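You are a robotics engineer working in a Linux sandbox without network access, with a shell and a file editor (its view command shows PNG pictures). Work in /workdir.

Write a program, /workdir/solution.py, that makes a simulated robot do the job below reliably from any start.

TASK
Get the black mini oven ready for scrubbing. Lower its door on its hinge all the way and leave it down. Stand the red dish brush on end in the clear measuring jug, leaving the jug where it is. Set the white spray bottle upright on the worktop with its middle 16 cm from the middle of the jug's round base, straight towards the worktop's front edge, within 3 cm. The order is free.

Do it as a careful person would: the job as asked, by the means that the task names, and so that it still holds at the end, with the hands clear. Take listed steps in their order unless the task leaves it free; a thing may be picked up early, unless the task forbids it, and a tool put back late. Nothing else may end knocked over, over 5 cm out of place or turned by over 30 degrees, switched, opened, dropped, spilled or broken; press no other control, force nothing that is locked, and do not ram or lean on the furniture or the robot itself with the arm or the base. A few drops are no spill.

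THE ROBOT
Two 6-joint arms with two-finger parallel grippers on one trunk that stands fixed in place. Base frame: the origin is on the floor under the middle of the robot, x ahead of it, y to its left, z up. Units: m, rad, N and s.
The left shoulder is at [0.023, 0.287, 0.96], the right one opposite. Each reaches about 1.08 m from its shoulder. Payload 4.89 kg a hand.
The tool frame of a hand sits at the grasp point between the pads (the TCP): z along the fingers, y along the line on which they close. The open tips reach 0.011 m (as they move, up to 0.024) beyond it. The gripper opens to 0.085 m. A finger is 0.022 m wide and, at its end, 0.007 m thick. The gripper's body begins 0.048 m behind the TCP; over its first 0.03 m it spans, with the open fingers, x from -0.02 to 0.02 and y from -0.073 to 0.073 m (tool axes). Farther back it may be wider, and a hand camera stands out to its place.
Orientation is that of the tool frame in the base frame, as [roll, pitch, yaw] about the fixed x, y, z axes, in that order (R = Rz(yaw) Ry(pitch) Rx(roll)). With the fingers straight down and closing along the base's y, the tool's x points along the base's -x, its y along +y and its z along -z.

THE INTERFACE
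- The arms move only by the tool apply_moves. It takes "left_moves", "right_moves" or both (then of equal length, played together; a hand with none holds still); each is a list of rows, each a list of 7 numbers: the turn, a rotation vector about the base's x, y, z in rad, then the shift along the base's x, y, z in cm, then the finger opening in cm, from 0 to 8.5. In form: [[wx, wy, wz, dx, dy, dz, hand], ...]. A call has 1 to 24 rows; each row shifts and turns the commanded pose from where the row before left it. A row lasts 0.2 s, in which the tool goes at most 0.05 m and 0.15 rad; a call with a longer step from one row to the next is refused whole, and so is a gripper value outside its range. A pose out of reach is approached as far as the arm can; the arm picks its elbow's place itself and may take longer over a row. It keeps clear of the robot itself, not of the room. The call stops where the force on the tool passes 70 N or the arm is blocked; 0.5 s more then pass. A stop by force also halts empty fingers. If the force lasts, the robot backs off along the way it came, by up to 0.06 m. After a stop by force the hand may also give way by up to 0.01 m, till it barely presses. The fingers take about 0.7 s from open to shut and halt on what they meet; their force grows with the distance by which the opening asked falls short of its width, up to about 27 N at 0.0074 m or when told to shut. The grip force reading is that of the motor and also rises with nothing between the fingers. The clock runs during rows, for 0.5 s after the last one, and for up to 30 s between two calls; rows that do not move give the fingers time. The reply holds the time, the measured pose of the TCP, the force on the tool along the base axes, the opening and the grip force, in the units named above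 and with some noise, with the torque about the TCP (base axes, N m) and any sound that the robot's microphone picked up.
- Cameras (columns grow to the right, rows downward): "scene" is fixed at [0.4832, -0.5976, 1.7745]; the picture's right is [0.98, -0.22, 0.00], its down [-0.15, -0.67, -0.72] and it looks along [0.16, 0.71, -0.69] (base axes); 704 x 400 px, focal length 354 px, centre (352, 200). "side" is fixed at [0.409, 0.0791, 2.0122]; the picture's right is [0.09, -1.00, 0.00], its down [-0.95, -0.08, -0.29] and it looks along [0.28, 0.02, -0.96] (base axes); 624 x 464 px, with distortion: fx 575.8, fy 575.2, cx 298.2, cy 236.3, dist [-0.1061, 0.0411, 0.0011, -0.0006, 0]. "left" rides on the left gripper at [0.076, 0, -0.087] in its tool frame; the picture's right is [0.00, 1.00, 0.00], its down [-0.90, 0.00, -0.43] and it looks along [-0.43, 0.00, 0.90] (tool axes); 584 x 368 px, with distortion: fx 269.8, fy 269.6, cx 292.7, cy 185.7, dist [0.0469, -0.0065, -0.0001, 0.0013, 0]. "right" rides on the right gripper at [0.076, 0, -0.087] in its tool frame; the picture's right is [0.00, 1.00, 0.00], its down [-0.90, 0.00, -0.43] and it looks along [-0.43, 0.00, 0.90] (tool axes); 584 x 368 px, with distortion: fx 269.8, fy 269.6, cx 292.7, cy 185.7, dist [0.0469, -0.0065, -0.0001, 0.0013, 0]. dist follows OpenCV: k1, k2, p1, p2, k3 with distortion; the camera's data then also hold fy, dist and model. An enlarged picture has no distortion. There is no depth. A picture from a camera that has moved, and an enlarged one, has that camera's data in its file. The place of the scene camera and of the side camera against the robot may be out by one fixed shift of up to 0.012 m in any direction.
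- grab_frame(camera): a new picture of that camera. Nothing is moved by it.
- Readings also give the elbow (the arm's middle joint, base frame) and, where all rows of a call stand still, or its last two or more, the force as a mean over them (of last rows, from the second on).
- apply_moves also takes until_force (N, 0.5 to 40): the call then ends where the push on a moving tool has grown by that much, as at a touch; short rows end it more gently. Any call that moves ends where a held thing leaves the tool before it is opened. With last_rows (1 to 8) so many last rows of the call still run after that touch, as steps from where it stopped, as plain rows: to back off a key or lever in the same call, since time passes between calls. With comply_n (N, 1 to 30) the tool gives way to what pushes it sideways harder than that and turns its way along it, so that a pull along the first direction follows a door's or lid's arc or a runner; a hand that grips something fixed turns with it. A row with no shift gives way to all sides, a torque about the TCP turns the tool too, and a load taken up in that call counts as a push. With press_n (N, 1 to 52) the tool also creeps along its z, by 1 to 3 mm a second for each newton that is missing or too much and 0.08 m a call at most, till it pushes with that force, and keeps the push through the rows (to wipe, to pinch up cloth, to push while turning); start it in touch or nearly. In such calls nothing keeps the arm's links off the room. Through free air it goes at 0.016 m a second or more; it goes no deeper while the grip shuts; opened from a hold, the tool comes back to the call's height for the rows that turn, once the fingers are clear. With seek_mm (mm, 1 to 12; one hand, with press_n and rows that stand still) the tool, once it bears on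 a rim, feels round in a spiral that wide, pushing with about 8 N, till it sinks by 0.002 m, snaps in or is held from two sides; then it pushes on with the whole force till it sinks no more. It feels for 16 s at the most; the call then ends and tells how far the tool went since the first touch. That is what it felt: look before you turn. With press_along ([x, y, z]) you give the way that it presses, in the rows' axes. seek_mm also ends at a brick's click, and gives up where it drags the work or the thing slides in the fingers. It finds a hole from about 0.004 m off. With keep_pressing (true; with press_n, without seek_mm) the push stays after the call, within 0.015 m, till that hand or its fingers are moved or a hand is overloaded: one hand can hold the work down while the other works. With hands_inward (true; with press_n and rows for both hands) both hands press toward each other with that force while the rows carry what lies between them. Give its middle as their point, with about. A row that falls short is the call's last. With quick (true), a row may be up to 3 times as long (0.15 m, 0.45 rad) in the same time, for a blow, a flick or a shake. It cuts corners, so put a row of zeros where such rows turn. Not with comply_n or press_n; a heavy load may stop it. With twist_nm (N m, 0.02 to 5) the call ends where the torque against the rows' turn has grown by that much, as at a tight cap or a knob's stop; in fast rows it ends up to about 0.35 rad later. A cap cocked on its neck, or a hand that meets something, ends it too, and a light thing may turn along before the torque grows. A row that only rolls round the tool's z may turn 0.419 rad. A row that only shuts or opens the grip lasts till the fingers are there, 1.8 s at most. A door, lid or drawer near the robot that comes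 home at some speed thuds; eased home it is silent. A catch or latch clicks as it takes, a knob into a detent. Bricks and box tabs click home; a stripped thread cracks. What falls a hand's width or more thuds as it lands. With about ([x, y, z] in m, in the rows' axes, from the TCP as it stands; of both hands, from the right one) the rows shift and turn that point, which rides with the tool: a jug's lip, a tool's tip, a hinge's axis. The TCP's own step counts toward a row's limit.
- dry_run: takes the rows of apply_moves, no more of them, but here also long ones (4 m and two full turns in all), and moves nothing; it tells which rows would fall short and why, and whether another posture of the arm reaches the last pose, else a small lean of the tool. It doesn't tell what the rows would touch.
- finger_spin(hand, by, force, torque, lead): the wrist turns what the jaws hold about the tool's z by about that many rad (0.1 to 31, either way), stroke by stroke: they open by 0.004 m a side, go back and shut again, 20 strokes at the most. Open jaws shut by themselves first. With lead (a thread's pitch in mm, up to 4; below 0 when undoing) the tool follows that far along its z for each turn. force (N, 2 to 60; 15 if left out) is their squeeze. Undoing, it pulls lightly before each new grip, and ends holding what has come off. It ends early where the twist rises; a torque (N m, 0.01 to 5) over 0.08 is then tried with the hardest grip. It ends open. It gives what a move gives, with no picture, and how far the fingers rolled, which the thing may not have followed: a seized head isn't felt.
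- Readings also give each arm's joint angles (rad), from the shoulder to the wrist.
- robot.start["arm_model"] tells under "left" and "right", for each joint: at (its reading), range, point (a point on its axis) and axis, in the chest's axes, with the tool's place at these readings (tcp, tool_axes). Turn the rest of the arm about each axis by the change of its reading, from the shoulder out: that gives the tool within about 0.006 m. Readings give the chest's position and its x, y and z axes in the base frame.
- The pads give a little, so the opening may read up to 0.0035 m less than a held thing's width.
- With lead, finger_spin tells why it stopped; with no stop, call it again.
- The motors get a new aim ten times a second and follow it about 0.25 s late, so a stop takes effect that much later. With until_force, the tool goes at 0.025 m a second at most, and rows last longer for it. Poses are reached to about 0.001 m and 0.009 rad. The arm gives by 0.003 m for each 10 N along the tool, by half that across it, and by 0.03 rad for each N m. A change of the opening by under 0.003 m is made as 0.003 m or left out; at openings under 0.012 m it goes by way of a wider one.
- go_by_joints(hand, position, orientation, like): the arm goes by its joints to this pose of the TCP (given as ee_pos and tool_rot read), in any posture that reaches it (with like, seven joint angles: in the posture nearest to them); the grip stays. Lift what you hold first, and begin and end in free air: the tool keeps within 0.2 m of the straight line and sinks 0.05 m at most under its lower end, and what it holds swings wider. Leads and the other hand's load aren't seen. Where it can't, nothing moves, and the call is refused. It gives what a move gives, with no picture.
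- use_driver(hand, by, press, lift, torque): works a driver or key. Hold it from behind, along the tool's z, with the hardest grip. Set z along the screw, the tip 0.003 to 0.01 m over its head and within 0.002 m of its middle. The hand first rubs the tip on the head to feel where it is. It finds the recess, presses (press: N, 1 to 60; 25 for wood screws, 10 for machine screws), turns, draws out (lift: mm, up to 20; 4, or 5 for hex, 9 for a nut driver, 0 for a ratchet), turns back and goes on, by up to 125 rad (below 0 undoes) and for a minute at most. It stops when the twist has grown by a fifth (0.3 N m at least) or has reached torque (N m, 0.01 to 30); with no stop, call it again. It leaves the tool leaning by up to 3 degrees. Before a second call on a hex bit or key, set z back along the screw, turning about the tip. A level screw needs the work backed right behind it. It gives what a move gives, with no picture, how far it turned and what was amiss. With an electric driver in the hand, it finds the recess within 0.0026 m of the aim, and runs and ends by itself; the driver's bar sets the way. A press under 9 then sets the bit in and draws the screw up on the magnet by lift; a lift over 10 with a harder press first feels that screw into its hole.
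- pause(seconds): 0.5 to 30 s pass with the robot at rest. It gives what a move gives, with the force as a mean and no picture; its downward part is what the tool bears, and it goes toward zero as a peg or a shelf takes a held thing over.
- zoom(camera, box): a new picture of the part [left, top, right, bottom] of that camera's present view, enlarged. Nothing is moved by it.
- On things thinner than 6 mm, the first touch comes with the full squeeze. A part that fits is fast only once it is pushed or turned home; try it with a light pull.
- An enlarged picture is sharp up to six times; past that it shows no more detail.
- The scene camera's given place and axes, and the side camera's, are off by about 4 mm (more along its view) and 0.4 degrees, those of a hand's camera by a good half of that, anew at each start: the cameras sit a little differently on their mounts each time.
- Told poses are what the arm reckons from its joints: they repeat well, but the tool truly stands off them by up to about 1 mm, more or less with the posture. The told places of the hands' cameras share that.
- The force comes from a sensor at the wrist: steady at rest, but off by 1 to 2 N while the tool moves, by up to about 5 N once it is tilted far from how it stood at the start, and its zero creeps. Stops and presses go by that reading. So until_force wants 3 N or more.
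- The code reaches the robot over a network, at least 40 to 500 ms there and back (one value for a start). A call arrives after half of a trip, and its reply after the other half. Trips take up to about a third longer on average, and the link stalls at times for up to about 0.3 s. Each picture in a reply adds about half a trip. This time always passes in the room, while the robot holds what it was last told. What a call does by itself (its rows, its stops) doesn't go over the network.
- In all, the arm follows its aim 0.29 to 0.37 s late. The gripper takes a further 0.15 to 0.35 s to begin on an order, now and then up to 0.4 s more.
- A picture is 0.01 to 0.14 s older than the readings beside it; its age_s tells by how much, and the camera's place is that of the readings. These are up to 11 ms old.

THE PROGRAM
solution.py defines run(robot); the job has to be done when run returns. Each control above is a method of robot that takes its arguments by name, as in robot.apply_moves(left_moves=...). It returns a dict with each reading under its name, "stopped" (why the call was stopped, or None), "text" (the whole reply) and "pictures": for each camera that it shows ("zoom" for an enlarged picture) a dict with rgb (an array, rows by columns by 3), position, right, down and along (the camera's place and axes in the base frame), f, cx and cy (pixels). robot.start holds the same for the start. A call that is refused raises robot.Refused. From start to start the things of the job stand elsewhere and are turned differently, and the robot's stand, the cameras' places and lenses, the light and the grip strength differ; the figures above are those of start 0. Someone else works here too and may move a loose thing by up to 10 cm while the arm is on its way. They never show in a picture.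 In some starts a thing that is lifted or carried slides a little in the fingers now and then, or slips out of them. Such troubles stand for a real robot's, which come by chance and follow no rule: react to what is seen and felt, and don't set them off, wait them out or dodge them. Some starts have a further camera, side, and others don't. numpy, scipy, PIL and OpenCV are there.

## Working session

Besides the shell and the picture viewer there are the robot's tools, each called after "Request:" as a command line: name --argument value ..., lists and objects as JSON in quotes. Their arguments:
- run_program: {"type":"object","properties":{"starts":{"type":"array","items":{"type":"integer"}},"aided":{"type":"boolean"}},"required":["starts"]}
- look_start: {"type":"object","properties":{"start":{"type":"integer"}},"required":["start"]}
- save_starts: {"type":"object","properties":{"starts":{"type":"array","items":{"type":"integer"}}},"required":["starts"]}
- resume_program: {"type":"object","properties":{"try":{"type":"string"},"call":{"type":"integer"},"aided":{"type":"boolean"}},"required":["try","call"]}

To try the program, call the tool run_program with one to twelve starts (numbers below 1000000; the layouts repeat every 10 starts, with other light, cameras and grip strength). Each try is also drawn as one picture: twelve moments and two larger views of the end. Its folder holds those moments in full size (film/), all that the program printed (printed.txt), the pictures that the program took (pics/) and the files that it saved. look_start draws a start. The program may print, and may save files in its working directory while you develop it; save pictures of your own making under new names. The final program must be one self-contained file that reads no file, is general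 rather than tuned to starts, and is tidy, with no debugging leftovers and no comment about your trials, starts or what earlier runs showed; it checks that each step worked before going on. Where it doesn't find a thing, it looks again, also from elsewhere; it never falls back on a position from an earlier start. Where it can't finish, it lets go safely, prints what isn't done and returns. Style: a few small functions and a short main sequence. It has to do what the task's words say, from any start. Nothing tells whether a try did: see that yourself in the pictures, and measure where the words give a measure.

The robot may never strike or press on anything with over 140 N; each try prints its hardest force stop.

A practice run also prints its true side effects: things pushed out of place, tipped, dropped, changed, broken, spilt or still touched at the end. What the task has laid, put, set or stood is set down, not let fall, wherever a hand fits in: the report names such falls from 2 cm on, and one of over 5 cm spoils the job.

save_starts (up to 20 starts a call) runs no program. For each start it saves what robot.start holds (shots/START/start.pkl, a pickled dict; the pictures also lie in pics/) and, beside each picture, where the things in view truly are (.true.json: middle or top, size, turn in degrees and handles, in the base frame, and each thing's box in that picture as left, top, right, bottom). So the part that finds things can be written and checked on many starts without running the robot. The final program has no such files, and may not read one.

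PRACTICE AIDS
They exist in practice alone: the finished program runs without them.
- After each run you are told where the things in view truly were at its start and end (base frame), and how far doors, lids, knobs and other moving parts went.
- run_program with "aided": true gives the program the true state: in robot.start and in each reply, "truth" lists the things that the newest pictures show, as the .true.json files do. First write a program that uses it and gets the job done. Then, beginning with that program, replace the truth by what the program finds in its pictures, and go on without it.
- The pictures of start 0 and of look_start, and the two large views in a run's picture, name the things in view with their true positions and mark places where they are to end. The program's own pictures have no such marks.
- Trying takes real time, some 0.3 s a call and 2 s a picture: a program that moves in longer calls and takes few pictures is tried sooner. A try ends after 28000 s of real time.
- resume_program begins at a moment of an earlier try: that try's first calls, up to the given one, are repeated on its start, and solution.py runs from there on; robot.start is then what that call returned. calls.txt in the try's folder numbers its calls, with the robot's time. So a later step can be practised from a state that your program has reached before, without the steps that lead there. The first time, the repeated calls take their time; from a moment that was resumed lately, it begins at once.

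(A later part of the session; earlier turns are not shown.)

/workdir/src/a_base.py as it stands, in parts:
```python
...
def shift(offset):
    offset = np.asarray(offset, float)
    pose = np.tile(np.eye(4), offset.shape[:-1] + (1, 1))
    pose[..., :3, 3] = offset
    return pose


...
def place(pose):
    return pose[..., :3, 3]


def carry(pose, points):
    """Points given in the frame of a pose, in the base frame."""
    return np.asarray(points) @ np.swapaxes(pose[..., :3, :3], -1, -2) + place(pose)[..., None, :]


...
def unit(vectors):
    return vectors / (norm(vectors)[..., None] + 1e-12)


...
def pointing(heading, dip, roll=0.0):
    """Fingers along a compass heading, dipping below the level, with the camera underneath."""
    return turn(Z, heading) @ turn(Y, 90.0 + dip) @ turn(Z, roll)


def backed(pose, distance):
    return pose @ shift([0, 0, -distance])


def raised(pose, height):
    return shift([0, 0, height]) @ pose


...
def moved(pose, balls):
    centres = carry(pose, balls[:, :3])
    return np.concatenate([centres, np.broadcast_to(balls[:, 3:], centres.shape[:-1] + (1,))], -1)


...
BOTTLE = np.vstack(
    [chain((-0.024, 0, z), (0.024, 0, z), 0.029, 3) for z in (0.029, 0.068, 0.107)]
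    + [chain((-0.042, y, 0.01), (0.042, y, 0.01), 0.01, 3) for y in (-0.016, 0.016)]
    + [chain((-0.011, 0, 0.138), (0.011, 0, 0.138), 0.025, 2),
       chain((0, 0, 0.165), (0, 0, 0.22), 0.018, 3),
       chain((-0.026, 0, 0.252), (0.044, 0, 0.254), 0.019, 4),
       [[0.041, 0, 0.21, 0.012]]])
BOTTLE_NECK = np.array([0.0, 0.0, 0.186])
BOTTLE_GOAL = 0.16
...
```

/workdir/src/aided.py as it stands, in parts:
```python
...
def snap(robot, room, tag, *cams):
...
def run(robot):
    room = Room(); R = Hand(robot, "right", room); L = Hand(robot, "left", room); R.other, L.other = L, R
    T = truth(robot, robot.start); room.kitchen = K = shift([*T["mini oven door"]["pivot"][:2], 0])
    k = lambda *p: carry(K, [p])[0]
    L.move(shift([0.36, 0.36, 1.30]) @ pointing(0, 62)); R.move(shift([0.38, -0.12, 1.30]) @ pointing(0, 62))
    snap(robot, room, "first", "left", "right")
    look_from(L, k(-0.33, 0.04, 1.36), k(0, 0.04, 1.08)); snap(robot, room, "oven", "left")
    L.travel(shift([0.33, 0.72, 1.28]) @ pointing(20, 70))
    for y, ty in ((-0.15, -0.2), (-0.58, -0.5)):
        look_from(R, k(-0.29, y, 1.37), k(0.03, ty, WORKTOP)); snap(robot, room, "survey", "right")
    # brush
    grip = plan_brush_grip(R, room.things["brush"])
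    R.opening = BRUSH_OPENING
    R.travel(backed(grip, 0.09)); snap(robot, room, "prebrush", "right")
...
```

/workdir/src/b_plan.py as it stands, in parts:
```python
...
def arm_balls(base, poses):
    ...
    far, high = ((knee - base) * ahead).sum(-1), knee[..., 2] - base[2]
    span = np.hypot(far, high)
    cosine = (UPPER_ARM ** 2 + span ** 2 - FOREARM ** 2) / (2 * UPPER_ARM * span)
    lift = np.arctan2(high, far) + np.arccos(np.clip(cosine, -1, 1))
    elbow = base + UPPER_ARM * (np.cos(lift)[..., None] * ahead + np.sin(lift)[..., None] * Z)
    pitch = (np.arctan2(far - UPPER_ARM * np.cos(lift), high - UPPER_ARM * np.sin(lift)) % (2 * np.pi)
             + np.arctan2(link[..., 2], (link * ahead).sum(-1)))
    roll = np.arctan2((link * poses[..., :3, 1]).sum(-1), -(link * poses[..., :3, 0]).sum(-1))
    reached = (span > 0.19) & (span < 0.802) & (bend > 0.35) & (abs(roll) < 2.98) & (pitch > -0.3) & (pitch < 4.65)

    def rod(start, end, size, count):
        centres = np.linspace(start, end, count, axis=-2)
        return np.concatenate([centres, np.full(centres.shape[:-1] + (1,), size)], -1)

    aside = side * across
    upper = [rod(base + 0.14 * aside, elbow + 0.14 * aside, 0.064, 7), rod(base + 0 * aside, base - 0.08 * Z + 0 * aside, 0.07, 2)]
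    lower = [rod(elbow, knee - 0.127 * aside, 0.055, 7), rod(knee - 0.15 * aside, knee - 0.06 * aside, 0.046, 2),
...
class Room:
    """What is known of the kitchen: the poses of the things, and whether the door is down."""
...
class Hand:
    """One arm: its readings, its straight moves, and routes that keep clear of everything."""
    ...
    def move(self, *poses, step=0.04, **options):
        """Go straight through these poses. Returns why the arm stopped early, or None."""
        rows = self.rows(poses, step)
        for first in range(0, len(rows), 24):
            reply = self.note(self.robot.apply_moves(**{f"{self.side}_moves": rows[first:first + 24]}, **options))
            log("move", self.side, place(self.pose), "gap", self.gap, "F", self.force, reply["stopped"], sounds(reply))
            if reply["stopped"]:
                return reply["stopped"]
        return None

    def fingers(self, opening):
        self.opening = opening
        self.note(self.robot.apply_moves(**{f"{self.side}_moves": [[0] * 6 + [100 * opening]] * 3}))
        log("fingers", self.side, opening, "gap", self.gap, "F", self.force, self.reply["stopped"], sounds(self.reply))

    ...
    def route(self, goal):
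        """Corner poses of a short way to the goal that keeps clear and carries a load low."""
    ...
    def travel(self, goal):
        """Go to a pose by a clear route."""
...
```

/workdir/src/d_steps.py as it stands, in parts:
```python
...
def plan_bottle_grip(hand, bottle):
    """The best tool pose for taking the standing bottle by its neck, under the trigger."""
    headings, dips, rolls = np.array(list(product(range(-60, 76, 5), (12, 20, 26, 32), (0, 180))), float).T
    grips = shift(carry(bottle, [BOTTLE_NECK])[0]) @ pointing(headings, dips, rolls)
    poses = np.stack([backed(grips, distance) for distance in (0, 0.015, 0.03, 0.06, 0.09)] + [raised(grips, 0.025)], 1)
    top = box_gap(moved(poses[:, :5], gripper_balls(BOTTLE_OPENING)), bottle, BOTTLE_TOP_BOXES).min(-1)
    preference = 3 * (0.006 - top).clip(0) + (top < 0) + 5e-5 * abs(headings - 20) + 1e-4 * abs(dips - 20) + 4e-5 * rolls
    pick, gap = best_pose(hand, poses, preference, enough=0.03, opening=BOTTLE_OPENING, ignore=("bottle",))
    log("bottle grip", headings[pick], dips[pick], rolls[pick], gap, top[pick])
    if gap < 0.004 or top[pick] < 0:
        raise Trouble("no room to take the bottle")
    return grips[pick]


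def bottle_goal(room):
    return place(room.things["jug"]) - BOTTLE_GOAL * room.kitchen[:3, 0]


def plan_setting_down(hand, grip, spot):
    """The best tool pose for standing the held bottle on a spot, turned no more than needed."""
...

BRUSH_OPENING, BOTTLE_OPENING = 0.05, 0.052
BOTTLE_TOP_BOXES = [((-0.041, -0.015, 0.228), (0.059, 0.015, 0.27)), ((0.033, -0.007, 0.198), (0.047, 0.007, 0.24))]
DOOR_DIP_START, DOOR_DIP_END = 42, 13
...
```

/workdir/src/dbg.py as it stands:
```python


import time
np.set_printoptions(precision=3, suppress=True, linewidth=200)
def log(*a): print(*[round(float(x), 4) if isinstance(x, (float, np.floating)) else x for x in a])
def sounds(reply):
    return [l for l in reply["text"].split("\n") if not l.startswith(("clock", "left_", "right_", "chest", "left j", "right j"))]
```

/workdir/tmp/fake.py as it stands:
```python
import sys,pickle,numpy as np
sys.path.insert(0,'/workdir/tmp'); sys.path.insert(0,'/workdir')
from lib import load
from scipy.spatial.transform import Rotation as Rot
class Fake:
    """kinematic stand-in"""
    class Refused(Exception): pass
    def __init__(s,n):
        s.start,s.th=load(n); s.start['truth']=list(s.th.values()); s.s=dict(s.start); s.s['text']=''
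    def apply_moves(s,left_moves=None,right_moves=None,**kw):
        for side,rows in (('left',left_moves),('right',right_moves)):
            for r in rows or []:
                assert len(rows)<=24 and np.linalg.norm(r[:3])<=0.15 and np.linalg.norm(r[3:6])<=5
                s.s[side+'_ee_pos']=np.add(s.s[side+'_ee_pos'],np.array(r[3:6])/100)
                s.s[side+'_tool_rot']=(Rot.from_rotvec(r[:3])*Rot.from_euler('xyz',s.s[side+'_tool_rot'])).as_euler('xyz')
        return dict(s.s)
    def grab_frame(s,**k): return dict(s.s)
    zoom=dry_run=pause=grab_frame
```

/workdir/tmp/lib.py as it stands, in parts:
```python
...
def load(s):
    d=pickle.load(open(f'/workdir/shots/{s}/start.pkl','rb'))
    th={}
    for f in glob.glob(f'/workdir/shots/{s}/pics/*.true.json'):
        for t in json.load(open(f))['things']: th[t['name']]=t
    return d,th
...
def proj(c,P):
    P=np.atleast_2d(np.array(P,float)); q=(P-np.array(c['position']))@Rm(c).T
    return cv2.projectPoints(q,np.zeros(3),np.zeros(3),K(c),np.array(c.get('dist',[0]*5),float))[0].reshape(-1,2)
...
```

View /workdir/tmp/s.png

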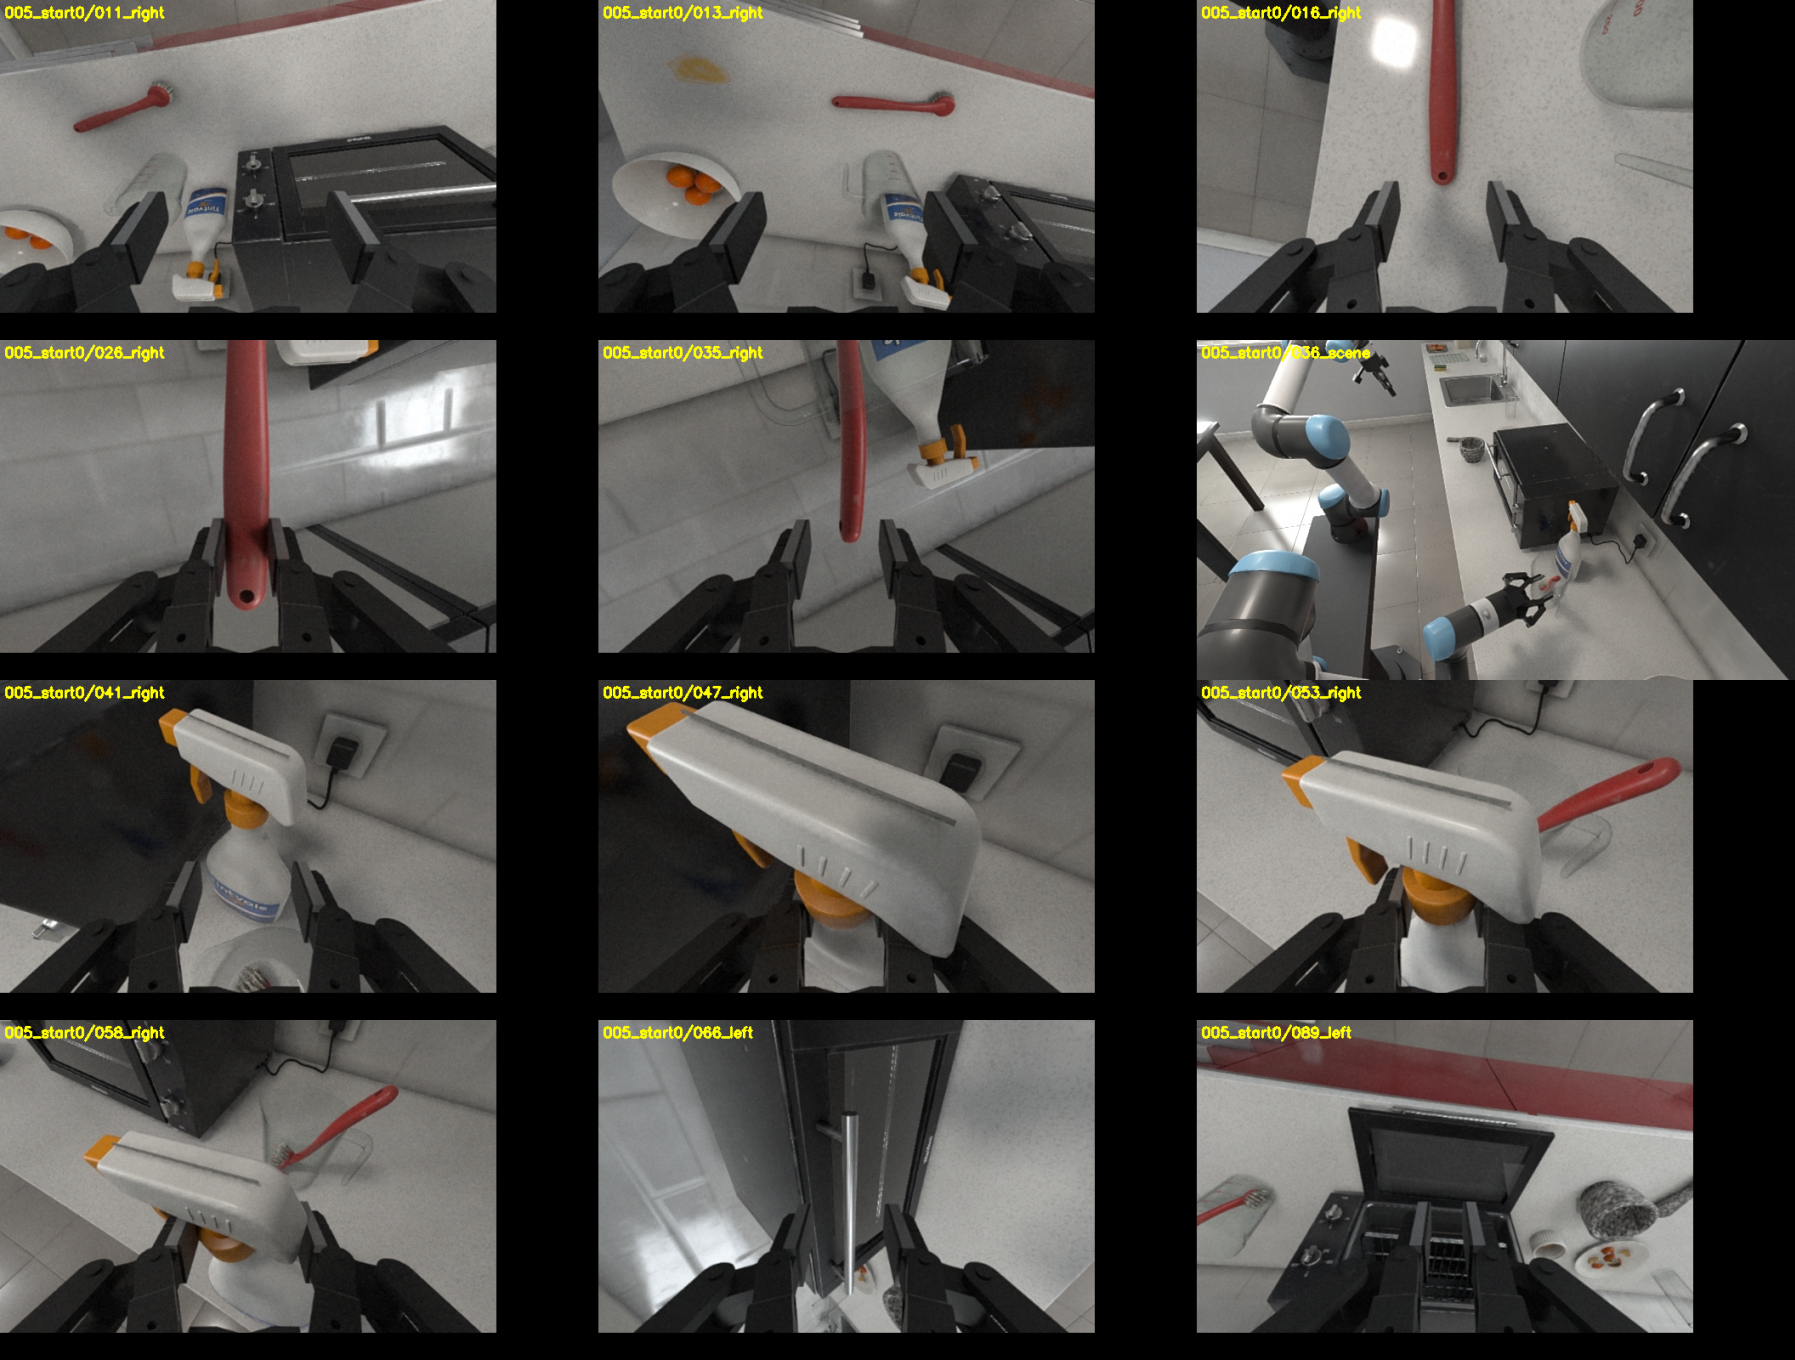

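```bash
cd /workdir; python3 - <<'E'
s=open('src/d_steps.py').read()
s=s.replace('''(12, 20, 26, 32), (0, 180))), float).T
    grips = shift(carry(bottle, [BOTTLE_NECK])[0]) @ pointing(headings, dips, rolls)''','''(10, 15, 20, 25), (0, 180))), float).T
    grips = backed(shift(carry(bottle, [BOTTLE_NECK])[0]) @ pointing(headings, dips, rolls), 0.007)''')
s=s.replace("BOTTLE_OPENING = 0.05, 0.052","BOTTLE_OPENING = 0.05, 0.046")
s=s.replace("((-0.041, -0.015, 0.228)","((-0.041, -0.015, 0.23)")
open('src/d_steps.py','w').write(s)
s=open('src/a_base.py').read()
s=s.replace('0.0, 0.186]','0.0, 0.195]')
open('src/a_base.py','w').write(s)
s=open('src/b_plan.py').read()
s=s.replace('abs(roll) < 2.98','abs(roll) < 3.01')
open('src/b_plan.py','w').write(s)
s=open('src/aided.py').read()
head=s[:s.index('    snap(robot, room, "first"')]
open('src/exp.py','w').write(head+'''    snap(robot, room, "first", "right")
    L.travel(shift([0.33, 0.72, 1.28]) @ pointing(20, 70))
    R.opening = BOTTLE_OPENING
    grip = plan_bottle_grip(R, room.things["bottle"])
    R.travel(backed(grip, 0.09)); snap(robot, room, "prebottle", "right")
    R.move(backed(grip, 0.04), step=0.02); R.move(grip, step=0.01, until_force=5)
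    R.fingers(0)
    bottle = room.things.pop("bottle"); held = np.linalg.inv(R.pose) @ bottle; R.load = moved(held, BOTTLE)
    def state(tag):
        r = robot.grab_frame(camera="right"); b = [t for t in r["truth"] if t["name"] == "spray bottle"]
        if b: log("HELD", tag, r["clock"], np.array(b[0]["centre"]) - carry(R.pose @ held, [[0.003, 0, 0.135]])[0], b[0]["yaw"], b[0]["tilt"], R.gap, R.force[2])
    state("closed")
    R.move(raised(R.pose, 0.04), step=0.008); state("lifted")
    start = R.pose
    down = plan_setting_down(R, np.linalg.inv(held), bottle_goal(room))
    for goal in (raised(down, 0.04), start, raised(down, 0.04)):
        for c in R.route(goal):
            if R.move(c, step=0.02): state("lost"); return
            state("way")
    R.move(raised(down, -0.015), step=0.004, until_force=5); log("floor", place(R.pose) - place(down)); state("down")
    R.fingers(BOTTLE_OPENING); R.load = None; R.move(shift(-0.07 * unit(R.pose[:3, 2] * [1, 1, 0])) @ R.pose, step=0.01, until_force=3)
    snap(robot, room, "set", "right")
''')
E
cat src/a_base.py src/b_plan.py src/d_steps.py src/dbg.py src/exp.py > solution.py; cd tmp; python3 - <<'E'
from fake import *
from solution import *
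for n in range(10):
    r=Fake(n); room=Room(); R=Hand(r,'right',room); L=Hand(r,'left',room); R.other,L.other=L,R
    room.kitchen=shift([*r.th['mini oven door']['pivot'][:2],0]); L.pose=shift([0.33, 0.72, 1.28]) @ pointing(20, 70)
    snap(r,room,'',); T=r.th
    try: plan_bottle_grip(R,room.things['bottle'])
    except Trouble: pass
E
```

```text
Traceback (most recent call last):
  File "<stdin>", line 6, in <module>
  File "/workdir/solution.py", line 520, in snap
    b = T["dish brush"]; room.things["brush"] = shift(b["centre"]) @ turn(Z, b["yaw"])
        ^
UnboundLocalError: cannot access local variable 'T' where it is not associated with a value
```

```bash
cd /workdir; wc -l src/*; cd tmp; python3 - <<'E' | grep -v snap
from fake import *
from solution import *
for n in range(10):
    r=Fake(n); room=Room(); R=Hand(r,'right',room); L=Hand(r,'left',room); R.other,L.other=L,R
    room.kitchen=shift([*r.th['mini oven door']['pivot'][:2],0]); L.pose=shift([0.33, 0.72, 1.28]) @ pointing(20, 70)
    snap(r,room,'','x'); T=r.th; room.things.pop('brush')
    try: plan_bottle_grip(R,room.things['bottle'])
    except Trouble: pass
E
```

```text
  146 src/a_base.py
   76 src/aided.py
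  219 src/b_plan.py
  135 src/d_steps.py
    7 src/dbg.py
   43 src/exp.py
  626 total
bottle grip 70.0 25.0 180.0 0.0344 0.0065
bottle grip 70.0 25.0 180.0 0.034 0.0065
bottle grip 70.0 25.0 180.0 0.0344 0.0065
bottle grip 50.0 25.0 180.0 0.0385 0.0048
bottle grip 55.0 20.0 180.0 0.0328 0.0077
bottle grip 70.0 20.0 0.0 0.034 0.0098
bottle grip 50.0 25.0 0.0 0.0288 0.0048
bottle grip 55.0 20.0 180.0 0.0327 0.0077
bottle grip 75.0 25.0 0.0 0.0264 0.0055
bottle grip 50.0 20.0 180.0 0.0302 0.0056
```

Request:
run_program --starts '[0,3,5,6]' --aided true

```text
start 0: the program crashed; ended at 17 s after 10 calls; force stops 0; side effects: spray cleaner is still touched; oven door was not taken as far as it goes; picture: runs/006_start0/film.png
truly, at the start (base frame, m): mini oven door middle [0.727, 0.309, 1.053], turned to -0.0 degrees (shut 0.0, open 88.0); dish brush middle [0.591, -0.17, 0.93], turned 104.0 degrees; jug top [0.757, -0.135, 0.914], turned -90.0 degrees; spray bottle middle [0.859, -0.047, 1.045], turned -90.0 degrees; mini oven temperature dial middle [0.713, 0.089, 1.102], turned to 0.0 degrees (shut 0.0, open 270.0)
truly, at the end (base frame, m): mini oven door middle [0.727, 0.309, 1.053], turned to -0.0 degrees (shut 0.0, open 88.0); dish brush middle [0.591, -0.17, 0.93], turned 104.0 degrees; jug top [0.757, -0.135, 0.914], turned -90.0 degrees; spray bottle middle [0.86, -0.047, 1.045], turned -91.0 degrees; spray bottle trigger middle [0.86, -0.01, 1.135], turned to -0.0 degrees (shut 0.0, open 20.0); measuring jug middle [0.757, -0.15, 0.982], turned -90.0 degrees; mini oven temperature dial middle [0.713, 0.089, 1.102], turned to 0.0 degrees (shut 0.0, open 270.0); mini oven timer dial middle [0.713, 0.089, 1.004],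 turned to 0.0 degrees (shut 0.0, open 270.0); mini oven plug middle [1.097, -0.08, 1.03], turned -90.0 degrees; mini oven cord middle [1.063, -0.023, 0.929]
truly, parts that move: mini oven door turns from 0 (shut) to 88 (open) degrees: -0 at the start, -0 to -0 on the way, -0 at the end; mini oven temperature dial turns from 0 (shut) to 270 (open) degrees: 0 at the start, 0 to 0 on the way, 0 at the end; spray bottle trigger turns from 0 (shut) to 20 (open) degrees: -0 at the start, -0 to -0 on the way, -0 at the end; mini oven timer dial turns from 0 (shut) to 270 (open) degrees: 0 at the start, 0 to 0 on the way, 0 at the end
move left [0.36 0.36 1.3 ] gap 0.0851 F [-0.3  0.4 -0.1] None []
move right [ 0.38 -0.12  1.3 ] gap 0.0851 F [-1.  -1.1 -1.4] None []
snap first right [('mini oven', [0.727, 0.309, 1.053], -0.0, None), ('dish brus', [0.591, -0.17, 0.93], 104.0, 0), ('spray bot', [0.859, -0.047, 1.045], -90.0, 0)]
move left [0.33 0.72 1.28] gap 0.0851 F [ 0.   0.5 -0.2] None []
bottle grip 70.0 25.0 180.0 0.0344 0.0065
move right [ 0.829 -0.132  1.146] gap 0.0465 F [-1.3 -0.7  0.2] None []
snap prebottle right [('mini oven', [0.727, 0.309, 1.053], -0.0, None), ('dish brus', [0.591, -0.17, 0.93], 104.0, 0), ('spray bot', [0.859, -0.047, 1.045], -90.0, 0)]
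move right [ 0.844 -0.089  1.125] gap 0.0465 F [-1.  -1.   0.2] None []
move right [ 0.857 -0.056  1.108] gap 0.0465 F [-1.1 -0.9  0.5] None []
fingers right 0 gap 0.0311 F [-1.7 -1.3  0.4] None []
Traceback (most recent call last):
  File "solution.py", line 540, in run
    state("closed")
    ~~~~~^^^^^^^^^^
  File "solution.py", line 539, in state
    if b: log("HELD", tag, r["clock"], np.array(b[0]["centre"]) - carry(R.pose @ held, [[0.003, 0, 0.135]])[0], b[0]["yaw"], b[0]["tilt"], R.gap, R.force[2])
                           ~^^^^^^^^^
KeyError: 'clock'

start 3: the program crashed; ended at 20 s after 10 calls; force stops 0; side effects: spray cleaner is still touched; oven door was not taken as far as it goes; picture: runs/006_start3/film.png
truly, at the start (base frame, m): mini oven door middle [0.827, 0.309, 1.053], turned to -0.0 degrees (shut 0.0, open 88.0); dish brush middle [0.851, -0.103, 0.93], turned 140.0 degrees; jug top [0.93, -0.328, 0.914], turned -90.0 degrees; spray bottle middle [1.024, -0.141, 1.045], turned -90.0 degrees
truly, at the end (base frame, m): mini oven door middle [0.827, 0.309, 1.053], turned to -0.0 degrees (shut 0.0, open 88.0); dish brush middle [0.851, -0.103, 0.93], turned 140.0 degrees; jug top [0.93, -0.328, 0.914], turned -90.0 degrees; spray bottle middle [1.024, -0.14, 1.045], turned -93.0 degrees; spray bottle trigger middle [1.026, -0.103, 1.135], turned to -0.0 degrees (shut 0.0, open 20.0); mini oven plug middle [1.197, -0.08, 1.03], turned -90.0 degrees; measuring jug middle [0.93, -0.343, 0.982], turned -90.0 degrees; mini oven cord middle [1.163, -0.024, 0.929]; mini oven temperature dial middle [0.813, 0.088, 1.102], turned to 0.0 degrees (shut 0.0, open 270.0); mini oven timer dial middle [0.813, 0.088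, 1.004], turned to 0.0 degrees (shut 0.0, open 270.0); mandarin middle [0.982, -0.539, 0.943], turned -90.0 degrees; serving bowl middle [1.0, -0.57, 0.96], turned -90.0 degrees
truly, parts that move: mini oven door turns from 0 (shut) to 88 (open) degrees: -0 at the start, -0 to -0 on the way, -0 at the end; spray bottle trigger turns from 0 (shut) to 20 (open) degrees: -0 at the start, -0 to -0 on the way, -0 at the end; mini oven temperature dial turns from 0 (shut) to 270 (open) degrees: 0 at the start, 0 to 0 on the way, 0 at the end; mini oven timer dial turns from 0 (shut) to 270 (open) degrees: 0 at the start, 0 to 0 on the way, 0 at the end
move left [0.36 0.36 1.3 ] gap 0.0851 F [ 0.6 -0.9  1.9] None []
move right [ 0.38 -0.12  1.3 ] gap 0.0851 F [ 1.6  1.1 -0.6] None []
snap first right [('mini oven', [0.827, 0.309, 1.053], -0.0, None), ('dish brus', [0.851, -0.103, 0.93], 140.0, 0), ('spray bot', [1.024, -0.141, 1.045], -90.0, 0)]
move left [0.33  0.721 1.28 ] gap 0.0851 F [ 0.8 -1.4  1.4] None []
bottle grip 50.0 25.0 180.0 0.0385 0.0048
move right [ 0.966 -0.211  1.146] gap 0.0464 F [ 0.2  1.  -2.5] None []
snap prebottle right [('mini oven', [0.827, 0.309, 1.053], -0.0, None), ('dish brus', [0.851, -0.103, 0.93], 140.0, 0), ('spray bot', [1.024, -0.141, 1.045], -90.0, 0)]
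move right [ 0.997 -0.177  1.125] gap 0.0464 F [ 0.4  0.9 -2. ] None []
move right [ 1.02  -0.148  1.107] gap 0.0464 F [ 0.3  1.1 -2.2] None []
fingers right 0 gap 0.0304 F [-0.4  0.4 -2.4] None []
Traceback (most recent call last):
  File "solution.py", line 540, in run
    state("closed")
    ~~~~~^^^^^^^^^^
  File "solution.py", line 539, in state
    if b: log("HELD", tag, r["clock"], np.array(b[0]["centre"]) - carry(R.pose @ held, [[0.003, 0, 0.135]])[0], b[0]["yaw"], b[0]["tilt"], R.gap, R.force[2])
                           ~^^^^^^^^^
KeyError: 'clock'

start 5: the program crashed; ended at 20 s after 12 calls; force stops 0; side effects: spray cleaner is still touched; oven door was not taken as far as it goes; picture: runs/006_start5/film.png
truly, at the start (base frame, m): mini oven door middle [0.727, 0.359, 1.053], turned to -0.0 degrees (shut 0.0, open 88.0); dish brush middle [0.681, -0.042, 0.93], turned -167.0 degrees; jug top [0.808, -0.187, 0.914], turned -90.0 degrees; spray bottle middle [0.925, -0.158, 1.045], turned -90.0 degrees
truly, at the end (base frame, m): mini oven door middle [0.727, 0.359, 1.053], turned to -0.0 degrees (shut 0.0, open 88.0); dish brush middle [0.681, -0.042, 0.93], turned -167.0 degrees; jug top [0.808, -0.187, 0.914], turned -90.0 degrees; spray bottle middle [0.925, -0.157, 1.045], turned -90.0 degrees; spray bottle trigger middle [0.925, -0.121, 1.135], turned to -0.0 degrees (shut 0.0, open 20.0); measuring jug middle [0.808, -0.202, 0.982], turned -90.0 degrees; mini oven plug middle [1.097, -0.03, 1.03], turned -90.0 degrees; mini oven cord middle [1.063, 0.026, 0.929]; mandarin middle [0.882, -0.489, 0.943], turned -90.0 degrees; mini oven temperature dial middle [0.713, 0.138, 1.102], turned to 0.0 degrees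 (shut 0.0, open 270.0); mini oven timer dial middle [0.713, 0.138, 1.004], turned to 0.0 degrees (shut 0.0, open 270.0); serving bowl middle [0.9, -0.52, 0.96], turned -90.0 degrees; mandarin middle [0.936, -0.52, 0.943], turned -90.0 degrees; mandarin middle [0.882, -0.551, 0.943], turned -90.0 degrees; top right red kitchen unit drawer middle [0.742, -0.42, 0.789], slid to 0.0 (shut 0.0, open 0.475)
truly, parts that move: mini oven door turns from 0 (shut) to 88 (open) degrees: -0 at the start, -0 to -0 on the way, -0 at the end; mini oven temperature dial turns from 0 (shut) to 270 (open) degrees: 0 at the start, 0 to 0 on the way, 0 at the end; spray bottle trigger turns from 0 (shut) to 20 (open) degrees: -0 at the start, -0 to -0 on the way, -0 at the end; mini oven timer dial turns from 0 (shut) to 270 (open) degrees: 0 at the start, 0 to 0 on the way, 0 at the end; top right red kitchen unit drawer slides from 0 (shut) to 475 (open) mm: 0 at the start, 0 to 0 on the way, 0 at the end
move left [0.36 0.36 1.3 ] gap 0.0851 F [-0.2 -0.5 -0.4] None []
move right [ 0.38  -0.12   1.299] gap 0.0851 F [1.6 1.4 1.7] None []
snap first right [('mini oven', [0.727, 0.359, 1.053], -0.0, None), ('dish brus', [0.681, -0.042, 0.93], -167.0, 0), ('spray bot', [0.925, -0.158, 1.045], -90.0, 0)]
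move left [0.33  0.72  1.281] gap 0.0851 F [-0.2 -0.6 -0.4] None []
bottle grip 70.0 20.0 0.0 0.034 0.0098
route ends [0.1   0.034] gap 0.0343 cost 0.7713 [-0.004 -0.002  0.001  0.268  1.682 -0.035  0.002  0.001  1.057 -0.037]
move right [ 0.514 -0.156  1.258] gap 0.0465 F [2.3 2.2 2.9] None []
move right [ 0.858 -0.244  1.138] gap 0.0465 F [2.3 2.5 3.9] None []
move right [ 0.894 -0.247  1.139] gap 0.0465 F [2.7 2.4 3.8] None []
snap prebottle right [('mini oven', [0.727, 0.359, 1.053], -0.0, None), ('dish brus', [0.681, -0.042, 0.93], -167.0, 0), ('spray bot', [0.925, -0.158, 1.045], -90.0, 0)]
move right [ 0.91  -0.203  1.121] gap 0.0465 F [2.7 2.4 3.7] None []
move right [ 0.922 -0.167  1.108] gap 0.0465 F [2.6 2.  3.8] None []
fingers right 0 gap 0.03 F [2.7 1.4 3.7] None []
Traceback (most recent call last):
  File "solution.py", line 540, in run
    state("closed")
    ~~~~~^^^^^^^^^^
  File "solution.py", line 539, in state
    if b: log("HELD", tag, r["clock"], np.array(b[0]["centre"]) - carry(R.pose @ held, [[0.003, 0, 0.135]])[0], b[0]["yaw"], b[0]["tilt"], R.gap, R.force[2])
                           ~^^^^^^^^^
KeyError: 'clock'

start 6: the program crashed; ended at 20 s after 10 calls; force stops 0; side effects: spray cleaner is still touched; oven door was not taken as far as it goes; picture: runs/006_start6/film.png
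truly, at the start (base frame, m): mini oven door middle [0.777, 0.409, 1.053], turned to -0.0 degrees (shut 0.0, open 88.0); dish brush middle [0.756, -0.118, 0.93], turned -126.0 degrees; jug top [0.933, -0.128, 0.914], turned -90.0 degrees; spray bottle middle [0.976, 0.085, 1.045], turned -90.0 degrees
truly, at the end (base frame, m): mini oven door middle [0.777, 0.409, 1.053], turned to -0.0 degrees (shut 0.0, open 88.0); dish brush middle [0.756, -0.118, 0.93], turned -126.0 degrees; jug top [0.933, -0.128, 0.914], turned -90.0 degrees; spray bottle middle [0.977, 0.085, 1.045], turned -93.0 degrees; spray bottle trigger middle [0.981, 0.122, 1.135], turned to -0.0 degrees (shut 0.0, open 20.0); mini oven plug middle [1.147, 0.02, 1.03], turned -90.0 degrees; mini oven cord middle [1.113, 0.076, 0.929]; mini oven temperature dial middle [0.763, 0.188, 1.102], turned to 0.0 degrees (shut 0.0, open 270.0); measuring jug middle [0.933, -0.143, 0.982], turned -90.0 degrees; mini oven timer dial middle [0.763, 0.188, 1.004], turned to 0.0 degrees (shut 0.0, open 270.0)
truly, parts that move: mini oven door turns from 0 (shut) to 88 (open) degrees: -0 at the start, -0 to -0 on the way, -0 at the end; spray bottle trigger turns from 0 (shut) to 20 (open) degrees: -0 at the start, -0 to -0 on the way, -0 at the end; mini oven temperature dial turns from 0 (shut) to 270 (open) degrees: 0 at the start, 0 to 0 on the way, 0 at the end; mini oven timer dial turns from 0 (shut) to 270 (open) degrees: 0 at the start, 0 to 0 on the way, 0 at the end
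move left [0.36 0.36 1.3 ] gap 0.0851 F [-0.1  0.5 -0.4] None []
move right [ 0.38 -0.12  1.3 ] gap 0.0851 F [0.2 0.3 0.1] None []
snap first right [('mini oven', [0.777, 0.409, 1.053], -0.0, None), ('dish brus', [0.756, -0.118, 0.93], -126.0, 0), ('spray bot', [0.976, 0.085, 1.045], -90.0, 0)]
move left [0.33  0.721 1.281] gap 0.0851 F [ 0.5 -0.3 -0.8] None []
bottle grip 50.0 25.0 0.0 0.0288 0.0048
move right [0.92  0.014 1.145] gap 0.0464 F [ 1.4 -1.8  2.7] None []
snap prebottle right [('mini oven', [0.777, 0.409, 1.053], -0.0, None), ('dish brus', [0.756, -0.118, 0.93], -126.0, 0), ('spray bot', [0.976, 0.085, 1.045], -90.0, 0)]
move right [0.949 0.05  1.126] gap 0.0464 F [ 1.4 -1.2  2.4] None []
move right [0.972 0.077 1.109] gap 0.0464 F [ 1.4 -1.4  2.6] None []
fingers right 0 gap 0.0304 F [ 0.9 -2.1  2.8] None []
Traceback (most recent call last):
  File "solution.py", line 540, in run
    state("closed")
    ~~~~~^^^^^^^^^^
  File "solution.py", line 539, in state
    if b: log("HELD", tag, r["clock"], np.array(b[0]["centre"]) - carry(R.pose @ held, [[0.003, 0, 0.135]])[0], b[0]["yaw"], b[0]["tilt"], R.gap, R.force[2])
                           ~^^^^^^^^^
KeyError: 'clock'
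```

```bash
cd /workdir; cat > src/dbg.py <<'E'


import time
np.set_printoptions(precision=3, suppress=True, linewidth=200)
def log(*a):
    with open("log.txt", "a") as f:
        print(*[round(float(x), 4) if isinstance(x, (float, np.floating)) else x for x in a], file=f)
def sounds(reply):
    return [l for l in reply["text"].split("\n") if l.startswith("heard")] or ""
E
sed -i 's/r\["clock"\], //' src/exp.py; sed -i 's/reply\["stopped"\], sounds(reply))/str(reply["stopped"])[:90], sounds(reply))/' src/b_plan.py
cat src/a_base.py src/b_plan.py src/d_steps.py src/dbg.py src/exp.py > solution.py
```

```text
(no output)
```

Request:
run_program --starts '[0,3,6]' --aided true

```text
start 0: the program crashed; ended at 19 s after 12 calls; force stops 0; side effects: spray cleaner is still touched; oven door was not taken as far as it goes; picture: runs/007_start0/film.png
truly, at the start (base frame, m): mini oven door middle [0.727, 0.309, 1.053], turned to -0.0 degrees (shut 0.0, open 88.0); dish brush middle [0.591, -0.17, 0.93], turned 104.0 degrees; jug top [0.757, -0.135, 0.914], turned -90.0 degrees; spray bottle middle [0.859, -0.047, 1.045], turned -90.0 degrees; mini oven temperature dial middle [0.713, 0.089, 1.102], turned to 0.0 degrees (shut 0.0, open 270.0)
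truly, at the end (base frame, m): mini oven door middle [0.727, 0.309, 1.053], turned to -0.0 degrees (shut 0.0, open 88.0); dish brush middle [0.591, -0.17, 0.93], turned 104.0 degrees; jug top [0.757, -0.135, 0.914], turned -90.0 degrees; spray bottle middle [0.862, -0.061, 1.072], turned -89.0 degrees; spray bottle trigger middle [0.86, -0.005, 1.151], turned to -0.0 degrees (shut 0.0, open 20.0); mini oven temperature dial middle [0.713, 0.089, 1.102], turned to 0.0 degrees (shut 0.0, open 270.0); measuring jug middle [0.757, -0.15, 0.982], turned -90.0 degrees; mini oven timer dial middle [0.713, 0.089, 1.004], turned to 0.0 degrees (shut 0.0, open 270.0); mini oven plug middle [1.097, -0.08, 1.03], turned -90.0 degrees; mini oven cord middle [1.063, -0.023, 0.929]
truly, parts that move: mini oven door turns from 0 (shut) to 88 (open) degrees: -0 at the start, -0 to -0 on the way, -0 at the end; mini oven temperature dial turns from 0 (shut) to 270 (open) degrees: 0 at the start, 0 to 0 on the way, 0 at the end; spray bottle trigger turns from 0 (shut) to 20 (open) degrees: -0 at the start, -0 to -0 on the way, -0 at the end; mini oven timer dial turns from 0 (shut) to 270 (open) degrees: 0 at the start, 0 to 0 on the way, 0 at the end
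Traceback (most recent call last):
  File "solution.py", line 547, in run
    for c in R.route(goal):
             ~~~~~~~^^^^^^
  File "solution.py", line 334, in route
    raise Trouble("no clear way for the arm")
<run_path>.Trouble: no clear way for the arm

start 3: the program ran to its end; ended at 63 s after 35 calls; force stops 0; side effects: oven door was not taken as far as it goes; picture: runs/007_start3/film.png
truly, at the start (base frame, m): mini oven door middle [0.827, 0.309, 1.053], turned to -0.0 degrees (shut 0.0, open 88.0); dish brush middle [0.851, -0.103, 0.93], turned 140.0 degrees; jug top [0.93, -0.328, 0.914], turned -90.0 degrees; spray bottle middle [1.024, -0.141, 1.045], turned -90.0 degrees
truly, at the end (base frame, m): mini oven door middle [0.827, 0.309, 1.053], turned to -0.0 degrees (shut 0.0, open 88.0); dish brush middle [0.851, -0.103, 0.93], turned 140.0 degrees; jug top [0.93, -0.328, 0.914], turned -90.0 degrees; spray bottle middle [0.769, -0.326, 1.045], turned -92.0 degrees; spray bottle trigger middle [0.77, -0.289, 1.135], turned to -0.0 degrees (shut 0.0, open 20.0); measuring jug middle [0.93, -0.343, 0.982], turned -90.0 degrees; mandarin middle [0.982, -0.539, 0.943], turned -90.0 degrees; top right red kitchen unit drawer middle [0.842, -0.47, 0.789], slid to 0.0 (shut 0.0, open 0.475); serving bowl middle [1.0, -0.57, 0.96], turned -90.0 degrees; mandarin middle [0.982, -0.601, 0.943], turned -90.0 degrees; mandarin middle [1.036, -0.57, 0.943], turned -90.0 degrees
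truly, parts that move: mini oven door turns from 0 (shut) to 88 (open) degrees: -0 at the start, -0 to -0 on the way, -0 at the end; spray bottle trigger turns from 0 (shut) to 20 (open) degrees: -0 at the start, -0 to -0 on the way, -0 at the end; mini oven temperature dial turns from 0 (shut) to 270 (open) degrees: 0 at the start, 0 to 0 on the way, 0 at the end; mini oven timer dial turns from 0 (shut) to 270 (open) degrees: 0 at the start, 0 to 0 on the way, 0 at the end; top right red kitchen unit drawer slides from 0 (shut) to 475 (open) mm: 0 at the start, 0 to 0 on the way, 0 at the end

start 6: the program crashed; ended at 34 s after 18 calls; force stops 0; side effects: spray cleaner is still touched; oven door was not taken as far as it goes; picture: runs/007_start6/film.png
truly, at the start (base frame, m): mini oven door middle [0.777, 0.409, 1.053], turned to -0.0 degrees (shut 0.0, open 88.0); dish brush middle [0.756, -0.118, 0.93], turned -126.0 degrees; jug top [0.933, -0.128, 0.914], turned -90.0 degrees; spray bottle middle [0.976, 0.085, 1.045], turned -90.0 degrees
truly, at the end (base frame, m): mini oven door middle [0.777, 0.409, 1.053], turned to -0.0 degrees (shut 0.0, open 88.0); dish brush middle [0.756, -0.118, 0.93], turned -126.0 degrees; jug top [0.933, -0.128, 0.914], turned -90.0 degrees; spray bottle middle [0.774, -0.125, 1.085], turned -92.0 degrees; spray bottle trigger middle [0.777, -0.088, 1.175], turned to -0.0 degrees (shut 0.0, open 20.0); measuring jug middle [0.933, -0.143, 0.982], turned -90.0 degrees; mini oven temperature dial middle [0.763, 0.188, 1.102], turned to 0.0 degrees (shut 0.0, open 270.0); mini oven timer dial middle [0.763, 0.188, 1.004], turned to 0.0 degrees (shut 0.0, open 270.0); mandarin middle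 [0.932, -0.439, 0.943], turned -90.0 degrees; mini oven plug middle [1.147, 0.02, 1.03], turned -90.0 degrees; serving bowl middle [0.95, -0.47, 0.96], turned -90.0 degrees; top right red kitchen unit drawer middle [0.792, -0.37, 0.789], slid to 0.0 (shut 0.0, open 0.475); mandarin middle [0.986, -0.47, 0.943], turned -90.0 degrees
truly, parts that move: mini oven door turns from 0 (shut) to 88 (open) degrees: -0 at the start, -0 to -0 on the way, -0 at the end; spray bottle trigger turns from 0 (shut) to 20 (open) degrees: -0 at the start, -0 to -0 on the way, -0 at the end; mini oven temperature dial turns from 0 (shut) to 270 (open) degrees: 0 at the start, 0 to 0 on the way, 0 at the end; mini oven timer dial turns from 0 (shut) to 270 (open) degrees: 0 at the start, 0 to 0 on the way, 0 at the end; top right red kitchen unit drawer slides from 0 (shut) to 475 (open) mm: 0 at the start, 0 to 0 on the way, 0 at the end
Traceback (most recent call last):
  File "solution.py", line 547, in run
    for c in R.route(goal):
             ~~~~~~~^^^^^^
  File "solution.py", line 334, in route
    raise Trouble("no clear way for the arm")
<run_path>.Trouble: no clear way for the arm
```

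```bash
cd /workdir; ls runs/007_start0; for s in 0 3 6; do echo == $s; grep -h "HELD\|floor\|stopped\|heard\|snap set\|set down" $(find runs/007_start$s -name log.txt) | cut -c1-200; done
```

```text
calls.txt
film
film.png
log.txt
pics
printed.txt
solution.py
== 0
HELD closed [-0.  0. -0.] -91.0 0 0.0308 0.2
HELD lifted [ 0.002 -0.015 -0.013] -89.0 13 0.0336 -7.7
set down 0.0 0.0773
== 3
HELD closed [-0.     0.001 -0.   ] -92.0 0 0.0304 -2.1
HELD lifted [ 0.  0. -0.] -92.0 1 0.0304 -10.4
set down 0.0 0.048
HELD way [0.    0.001 0.   ] -91.0 1 0.0304 -10.6
HELD way [-0.  0. -0.] -91.0 0 0.0304 -10.2
HELD way [-0.     0.     0.001] -92.0 0 0.0304 -10.2
HELD way [-0.001  0.     0.   ] -93.0 1 0.0304 -10.7
HELD way [0.    0.001 0.001] -93.0 1 0.0304 -10.7
HELD way [-0.  0. -0.] -92.0 1 0.0304 -10.4
HELD way [-0.  0. -0.] -92.0 1 0.0304 -10.5
HELD way [0.    0.    0.001] -92.0 1 0.0304 -10.3
HELD way [-0.     0.001  0.   ] -92.0 1 0.0304 -10.4
move right [ 0.767 -0.333  1.107] gap 0.0304 F [ 0.9  1.2 -9.4] stopped in row 13 (right hand): the force on the tool changed by as much as was asked; the 
floor [ 0.001 -0.    -0.   ]
HELD down [-0.001  0.     0.   ] -92.0 1 0.0304 -9.4
snap set right [('mini oven', [0.827, 0.309, 1.053], -0.0, None), ('dish brus', [0.851, -0.103, 0.93], 140.0, 0), ('spray bot', [0.769, -0.326, 1.045], -92.0, 0)]
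== 6
HELD closed [ 0.002 -0.001  0.   ] -92.0 1 0.0304 2.8
HELD lifted [ 0.002 -0.001  0.   ] -92.0 1 0.0304 -5.7
set down 0.0 0.0807
HELD way [ 0.002 -0.001  0.   ] -92.0 1 0.0304 -5.2
HELD way [ 0.001 -0.     0.001] -93.0 1 0.0304 -5.3
HELD way [ 0.001 -0.001  0.   ] -92.0 1 0.0304 -5.1
```

```bash
cd /workdir/tmp; python3 - <<'E'
from lib import *
np.set_printoptions(precision=0,suppress=True,linewidth=200)
import colorsys
def hsv(c): h,s,v=colorsys.rgb_to_hsv(*(np.array(c)/255.)); return f'{h*360:3.0f}/{s:.2f}/{v*255:3.0f}'
for s in range(0,20):
    d,th=load(s); out=[]
    for cam in ('side','right'):
        c=d['pictures'][cam]; im=cv2.GaussianBlur(c['rgb'],(3,3),0)
        def px(P):
            uv=proj(c,P); uv=np.clip(np.round(uv).astype(int),0,[im.shape[1]-1,im.shape[0]-1]); return np.median(im[uv[:,1],uv[:,0]],0)
        b=th['dish brush']; u=np.array([np.cos(np.radians(b['yaw'])),np.sin(np.radians(b['yaw'])),0])
        o=np.array(th['spray bottle']['centre']); pv=np.array(th['mini oven door']['pivot']); j=np.array(th['jug']['top'])
        out.append(' '.join([cam,'brush',hsv(px([b['centre']+u*t for t in np.linspace(-.1,.1,9)])),'label',hsv(px([o+[-.028,y,z] for y in(-.03,0,.03) for z in (-.115,-.075,-.05)])),
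          'top',hsv(px([pv*[1,1,0]+[-.15,y,.91] for y in np.linspace(-.5,0,9)])),'jug',hsv(px([j+[0,y,.07] for y in np.linspace(-.04,.04,9)]))]))
    print(s,' | '.join(out))
E
```

```text
0 side brush   2/0.57/110 label 227/0.20/ 92 top  42/0.07/153 jug  51/0.05/129 | right brush   2/0.54/117 label 232/0.27/ 86 top  38/0.05/163 jug  77/0.06/121
1 side brush   2/0.49/118 label 229/0.11/156 top  15/0.02/204 jug  60/0.01/165 | right brush 358/0.48/129 label 217/0.55/148 top 205/0.12/223 jug 198/0.12/163
2 side brush 359/0.45/100 label 224/0.19/118 top 207/0.05/166 jug 190/0.05/132 | right brush   0/0.48/119 label 218/0.47/ 94 top 216/0.03/150 jug 180/0.04/113
3 side brush   3/0.54/118 label 219/0.15/116 top  96/0.03/192 jug 140/0.04/146 | right brush   2/0.55/107 label 214/0.57/ 95 top  27/0.05/165 jug  36/0.08/127
4 side brush   2/0.59/ 98 label 227/0.21/ 68 top 150/0.01/148 jug  90/0.02/114 | right brush   4/0.56/112 label 217/0.48/ 81 top  51/0.04/160 jug  70/0.05/120
5 side brush   2/0.51/104 label 218/0.17/143 top  30/0.02/167 jug  60/0.02/137 | right brush   0/0.50/ 92 label 222/0.52/ 97 top 199/0.14/155 jug 196/0.15/ 98
6 side brush   5/0.57/113 label 240/0.04/ 95 top  40/0.08/181 jug  47/0.07/136 | right brush   5/0.59/146 label 227/0.28/ 68 top  31/0.15/202 jug  38/0.15/143
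7 side brush   3/0.54/132 label 212/0.18/ 85 top  55/0.06/184 jug  60/0.05/140 | right brush   5/0.54/117 label 217/0.39/ 75 top  50/0.07/165 jug  67/0.07/119
8 side brush   6/0.48/132 label 240/0.06/ 86 top  30/0.07/141 jug  33/0.07/128 | right brush   5/0.53/111 label 174/0.22/ 46 top  34/0.06/118 jug  60/0.07/ 98
9 side brush   5/0.46/107 label 226/0.11/118 top  60/0.04/165 jug  72/0.04/131 | right brush   1/0.43/133 label 180/0.03/ 33 top  20/0.08/144 jug 240/0.03/ 31
10 side brush   3/0.59/119 label 315/0.03/120 top  27/0.11/175 jug  32/0.11/140 | right brush   0/0.56/108 label 253/0.27/ 89 top  30/0.01/151 jug 100/0.03/112
11 side brush   5/0.60/111 label   7/0.07/118 top  31/0.16/166 jug  33/0.14/128 | right brush   3/0.54/134 label 215/0.56/120 top  44/0.06/198 jug  73/0.06/150
12 side brush   2/0.51/152 label   0/0.03/137 top  11/0.06/186 jug  36/0.03/145 | right brush   0/0.57/125 label 218/0.55/ 98 top 350/0.04/167 jug   0/0.02/121
13 side brush   5/0.24/144 label   0/0.01/139 top  60/0.02/196 jug 120/0.02/159 | right brush   3/0.52/116 label 228/0.47/ 95 top  75/0.02/176 jug 120/0.04/135
14 side brush   2/0.61/ 99 label 240/0.03/ 88 top  36/0.04/137 jug  45/0.04/107 | right brush   6/0.61/ 83 label 207/0.47/ 57 top  36/0.08/126 jug  36/0.11/ 90
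15 side brush   4/0.61/113 label 218/0.16/100 top  47/0.06/162 jug  69/0.05/128 | right brush   5/0.63/ 97 label 227/0.30/ 77 top  40/0.09/137 jug 210/0.09/ 64
16 side brush   4/0.53/ 87 label 247/0.12/ 77 top  50/0.04/149 jug  60/0.05/106 | right brush   5/0.58/136 label 205/0.36/ 67 top  27/0.14/174 jug  33/0.15/124
17 side brush   0/0.44/144 label 226/0.21/107 top 214/0.04/186 jug 200/0.02/142 | right brush   0/0.40/ 97 label 214/0.56/ 72 top 223/0.05/144 jug 192/0.05/102
18 side brush   4/0.51/124 label 215/0.08/144 top  90/0.02/198 jug  77/0.04/180 | right brush 359/0.49/102 label 190/0.41/ 56 top 202/0.06/127 jug 189/0.06/110
19 side brush   2/0.54/155 label 251/0.13/132 top  28/0.07/200 jug  60/0.04/151 | right brush   3/0.50/147 label 208/0.46/ 85 top  34/0.08/179 jug  53/0.07/137
```

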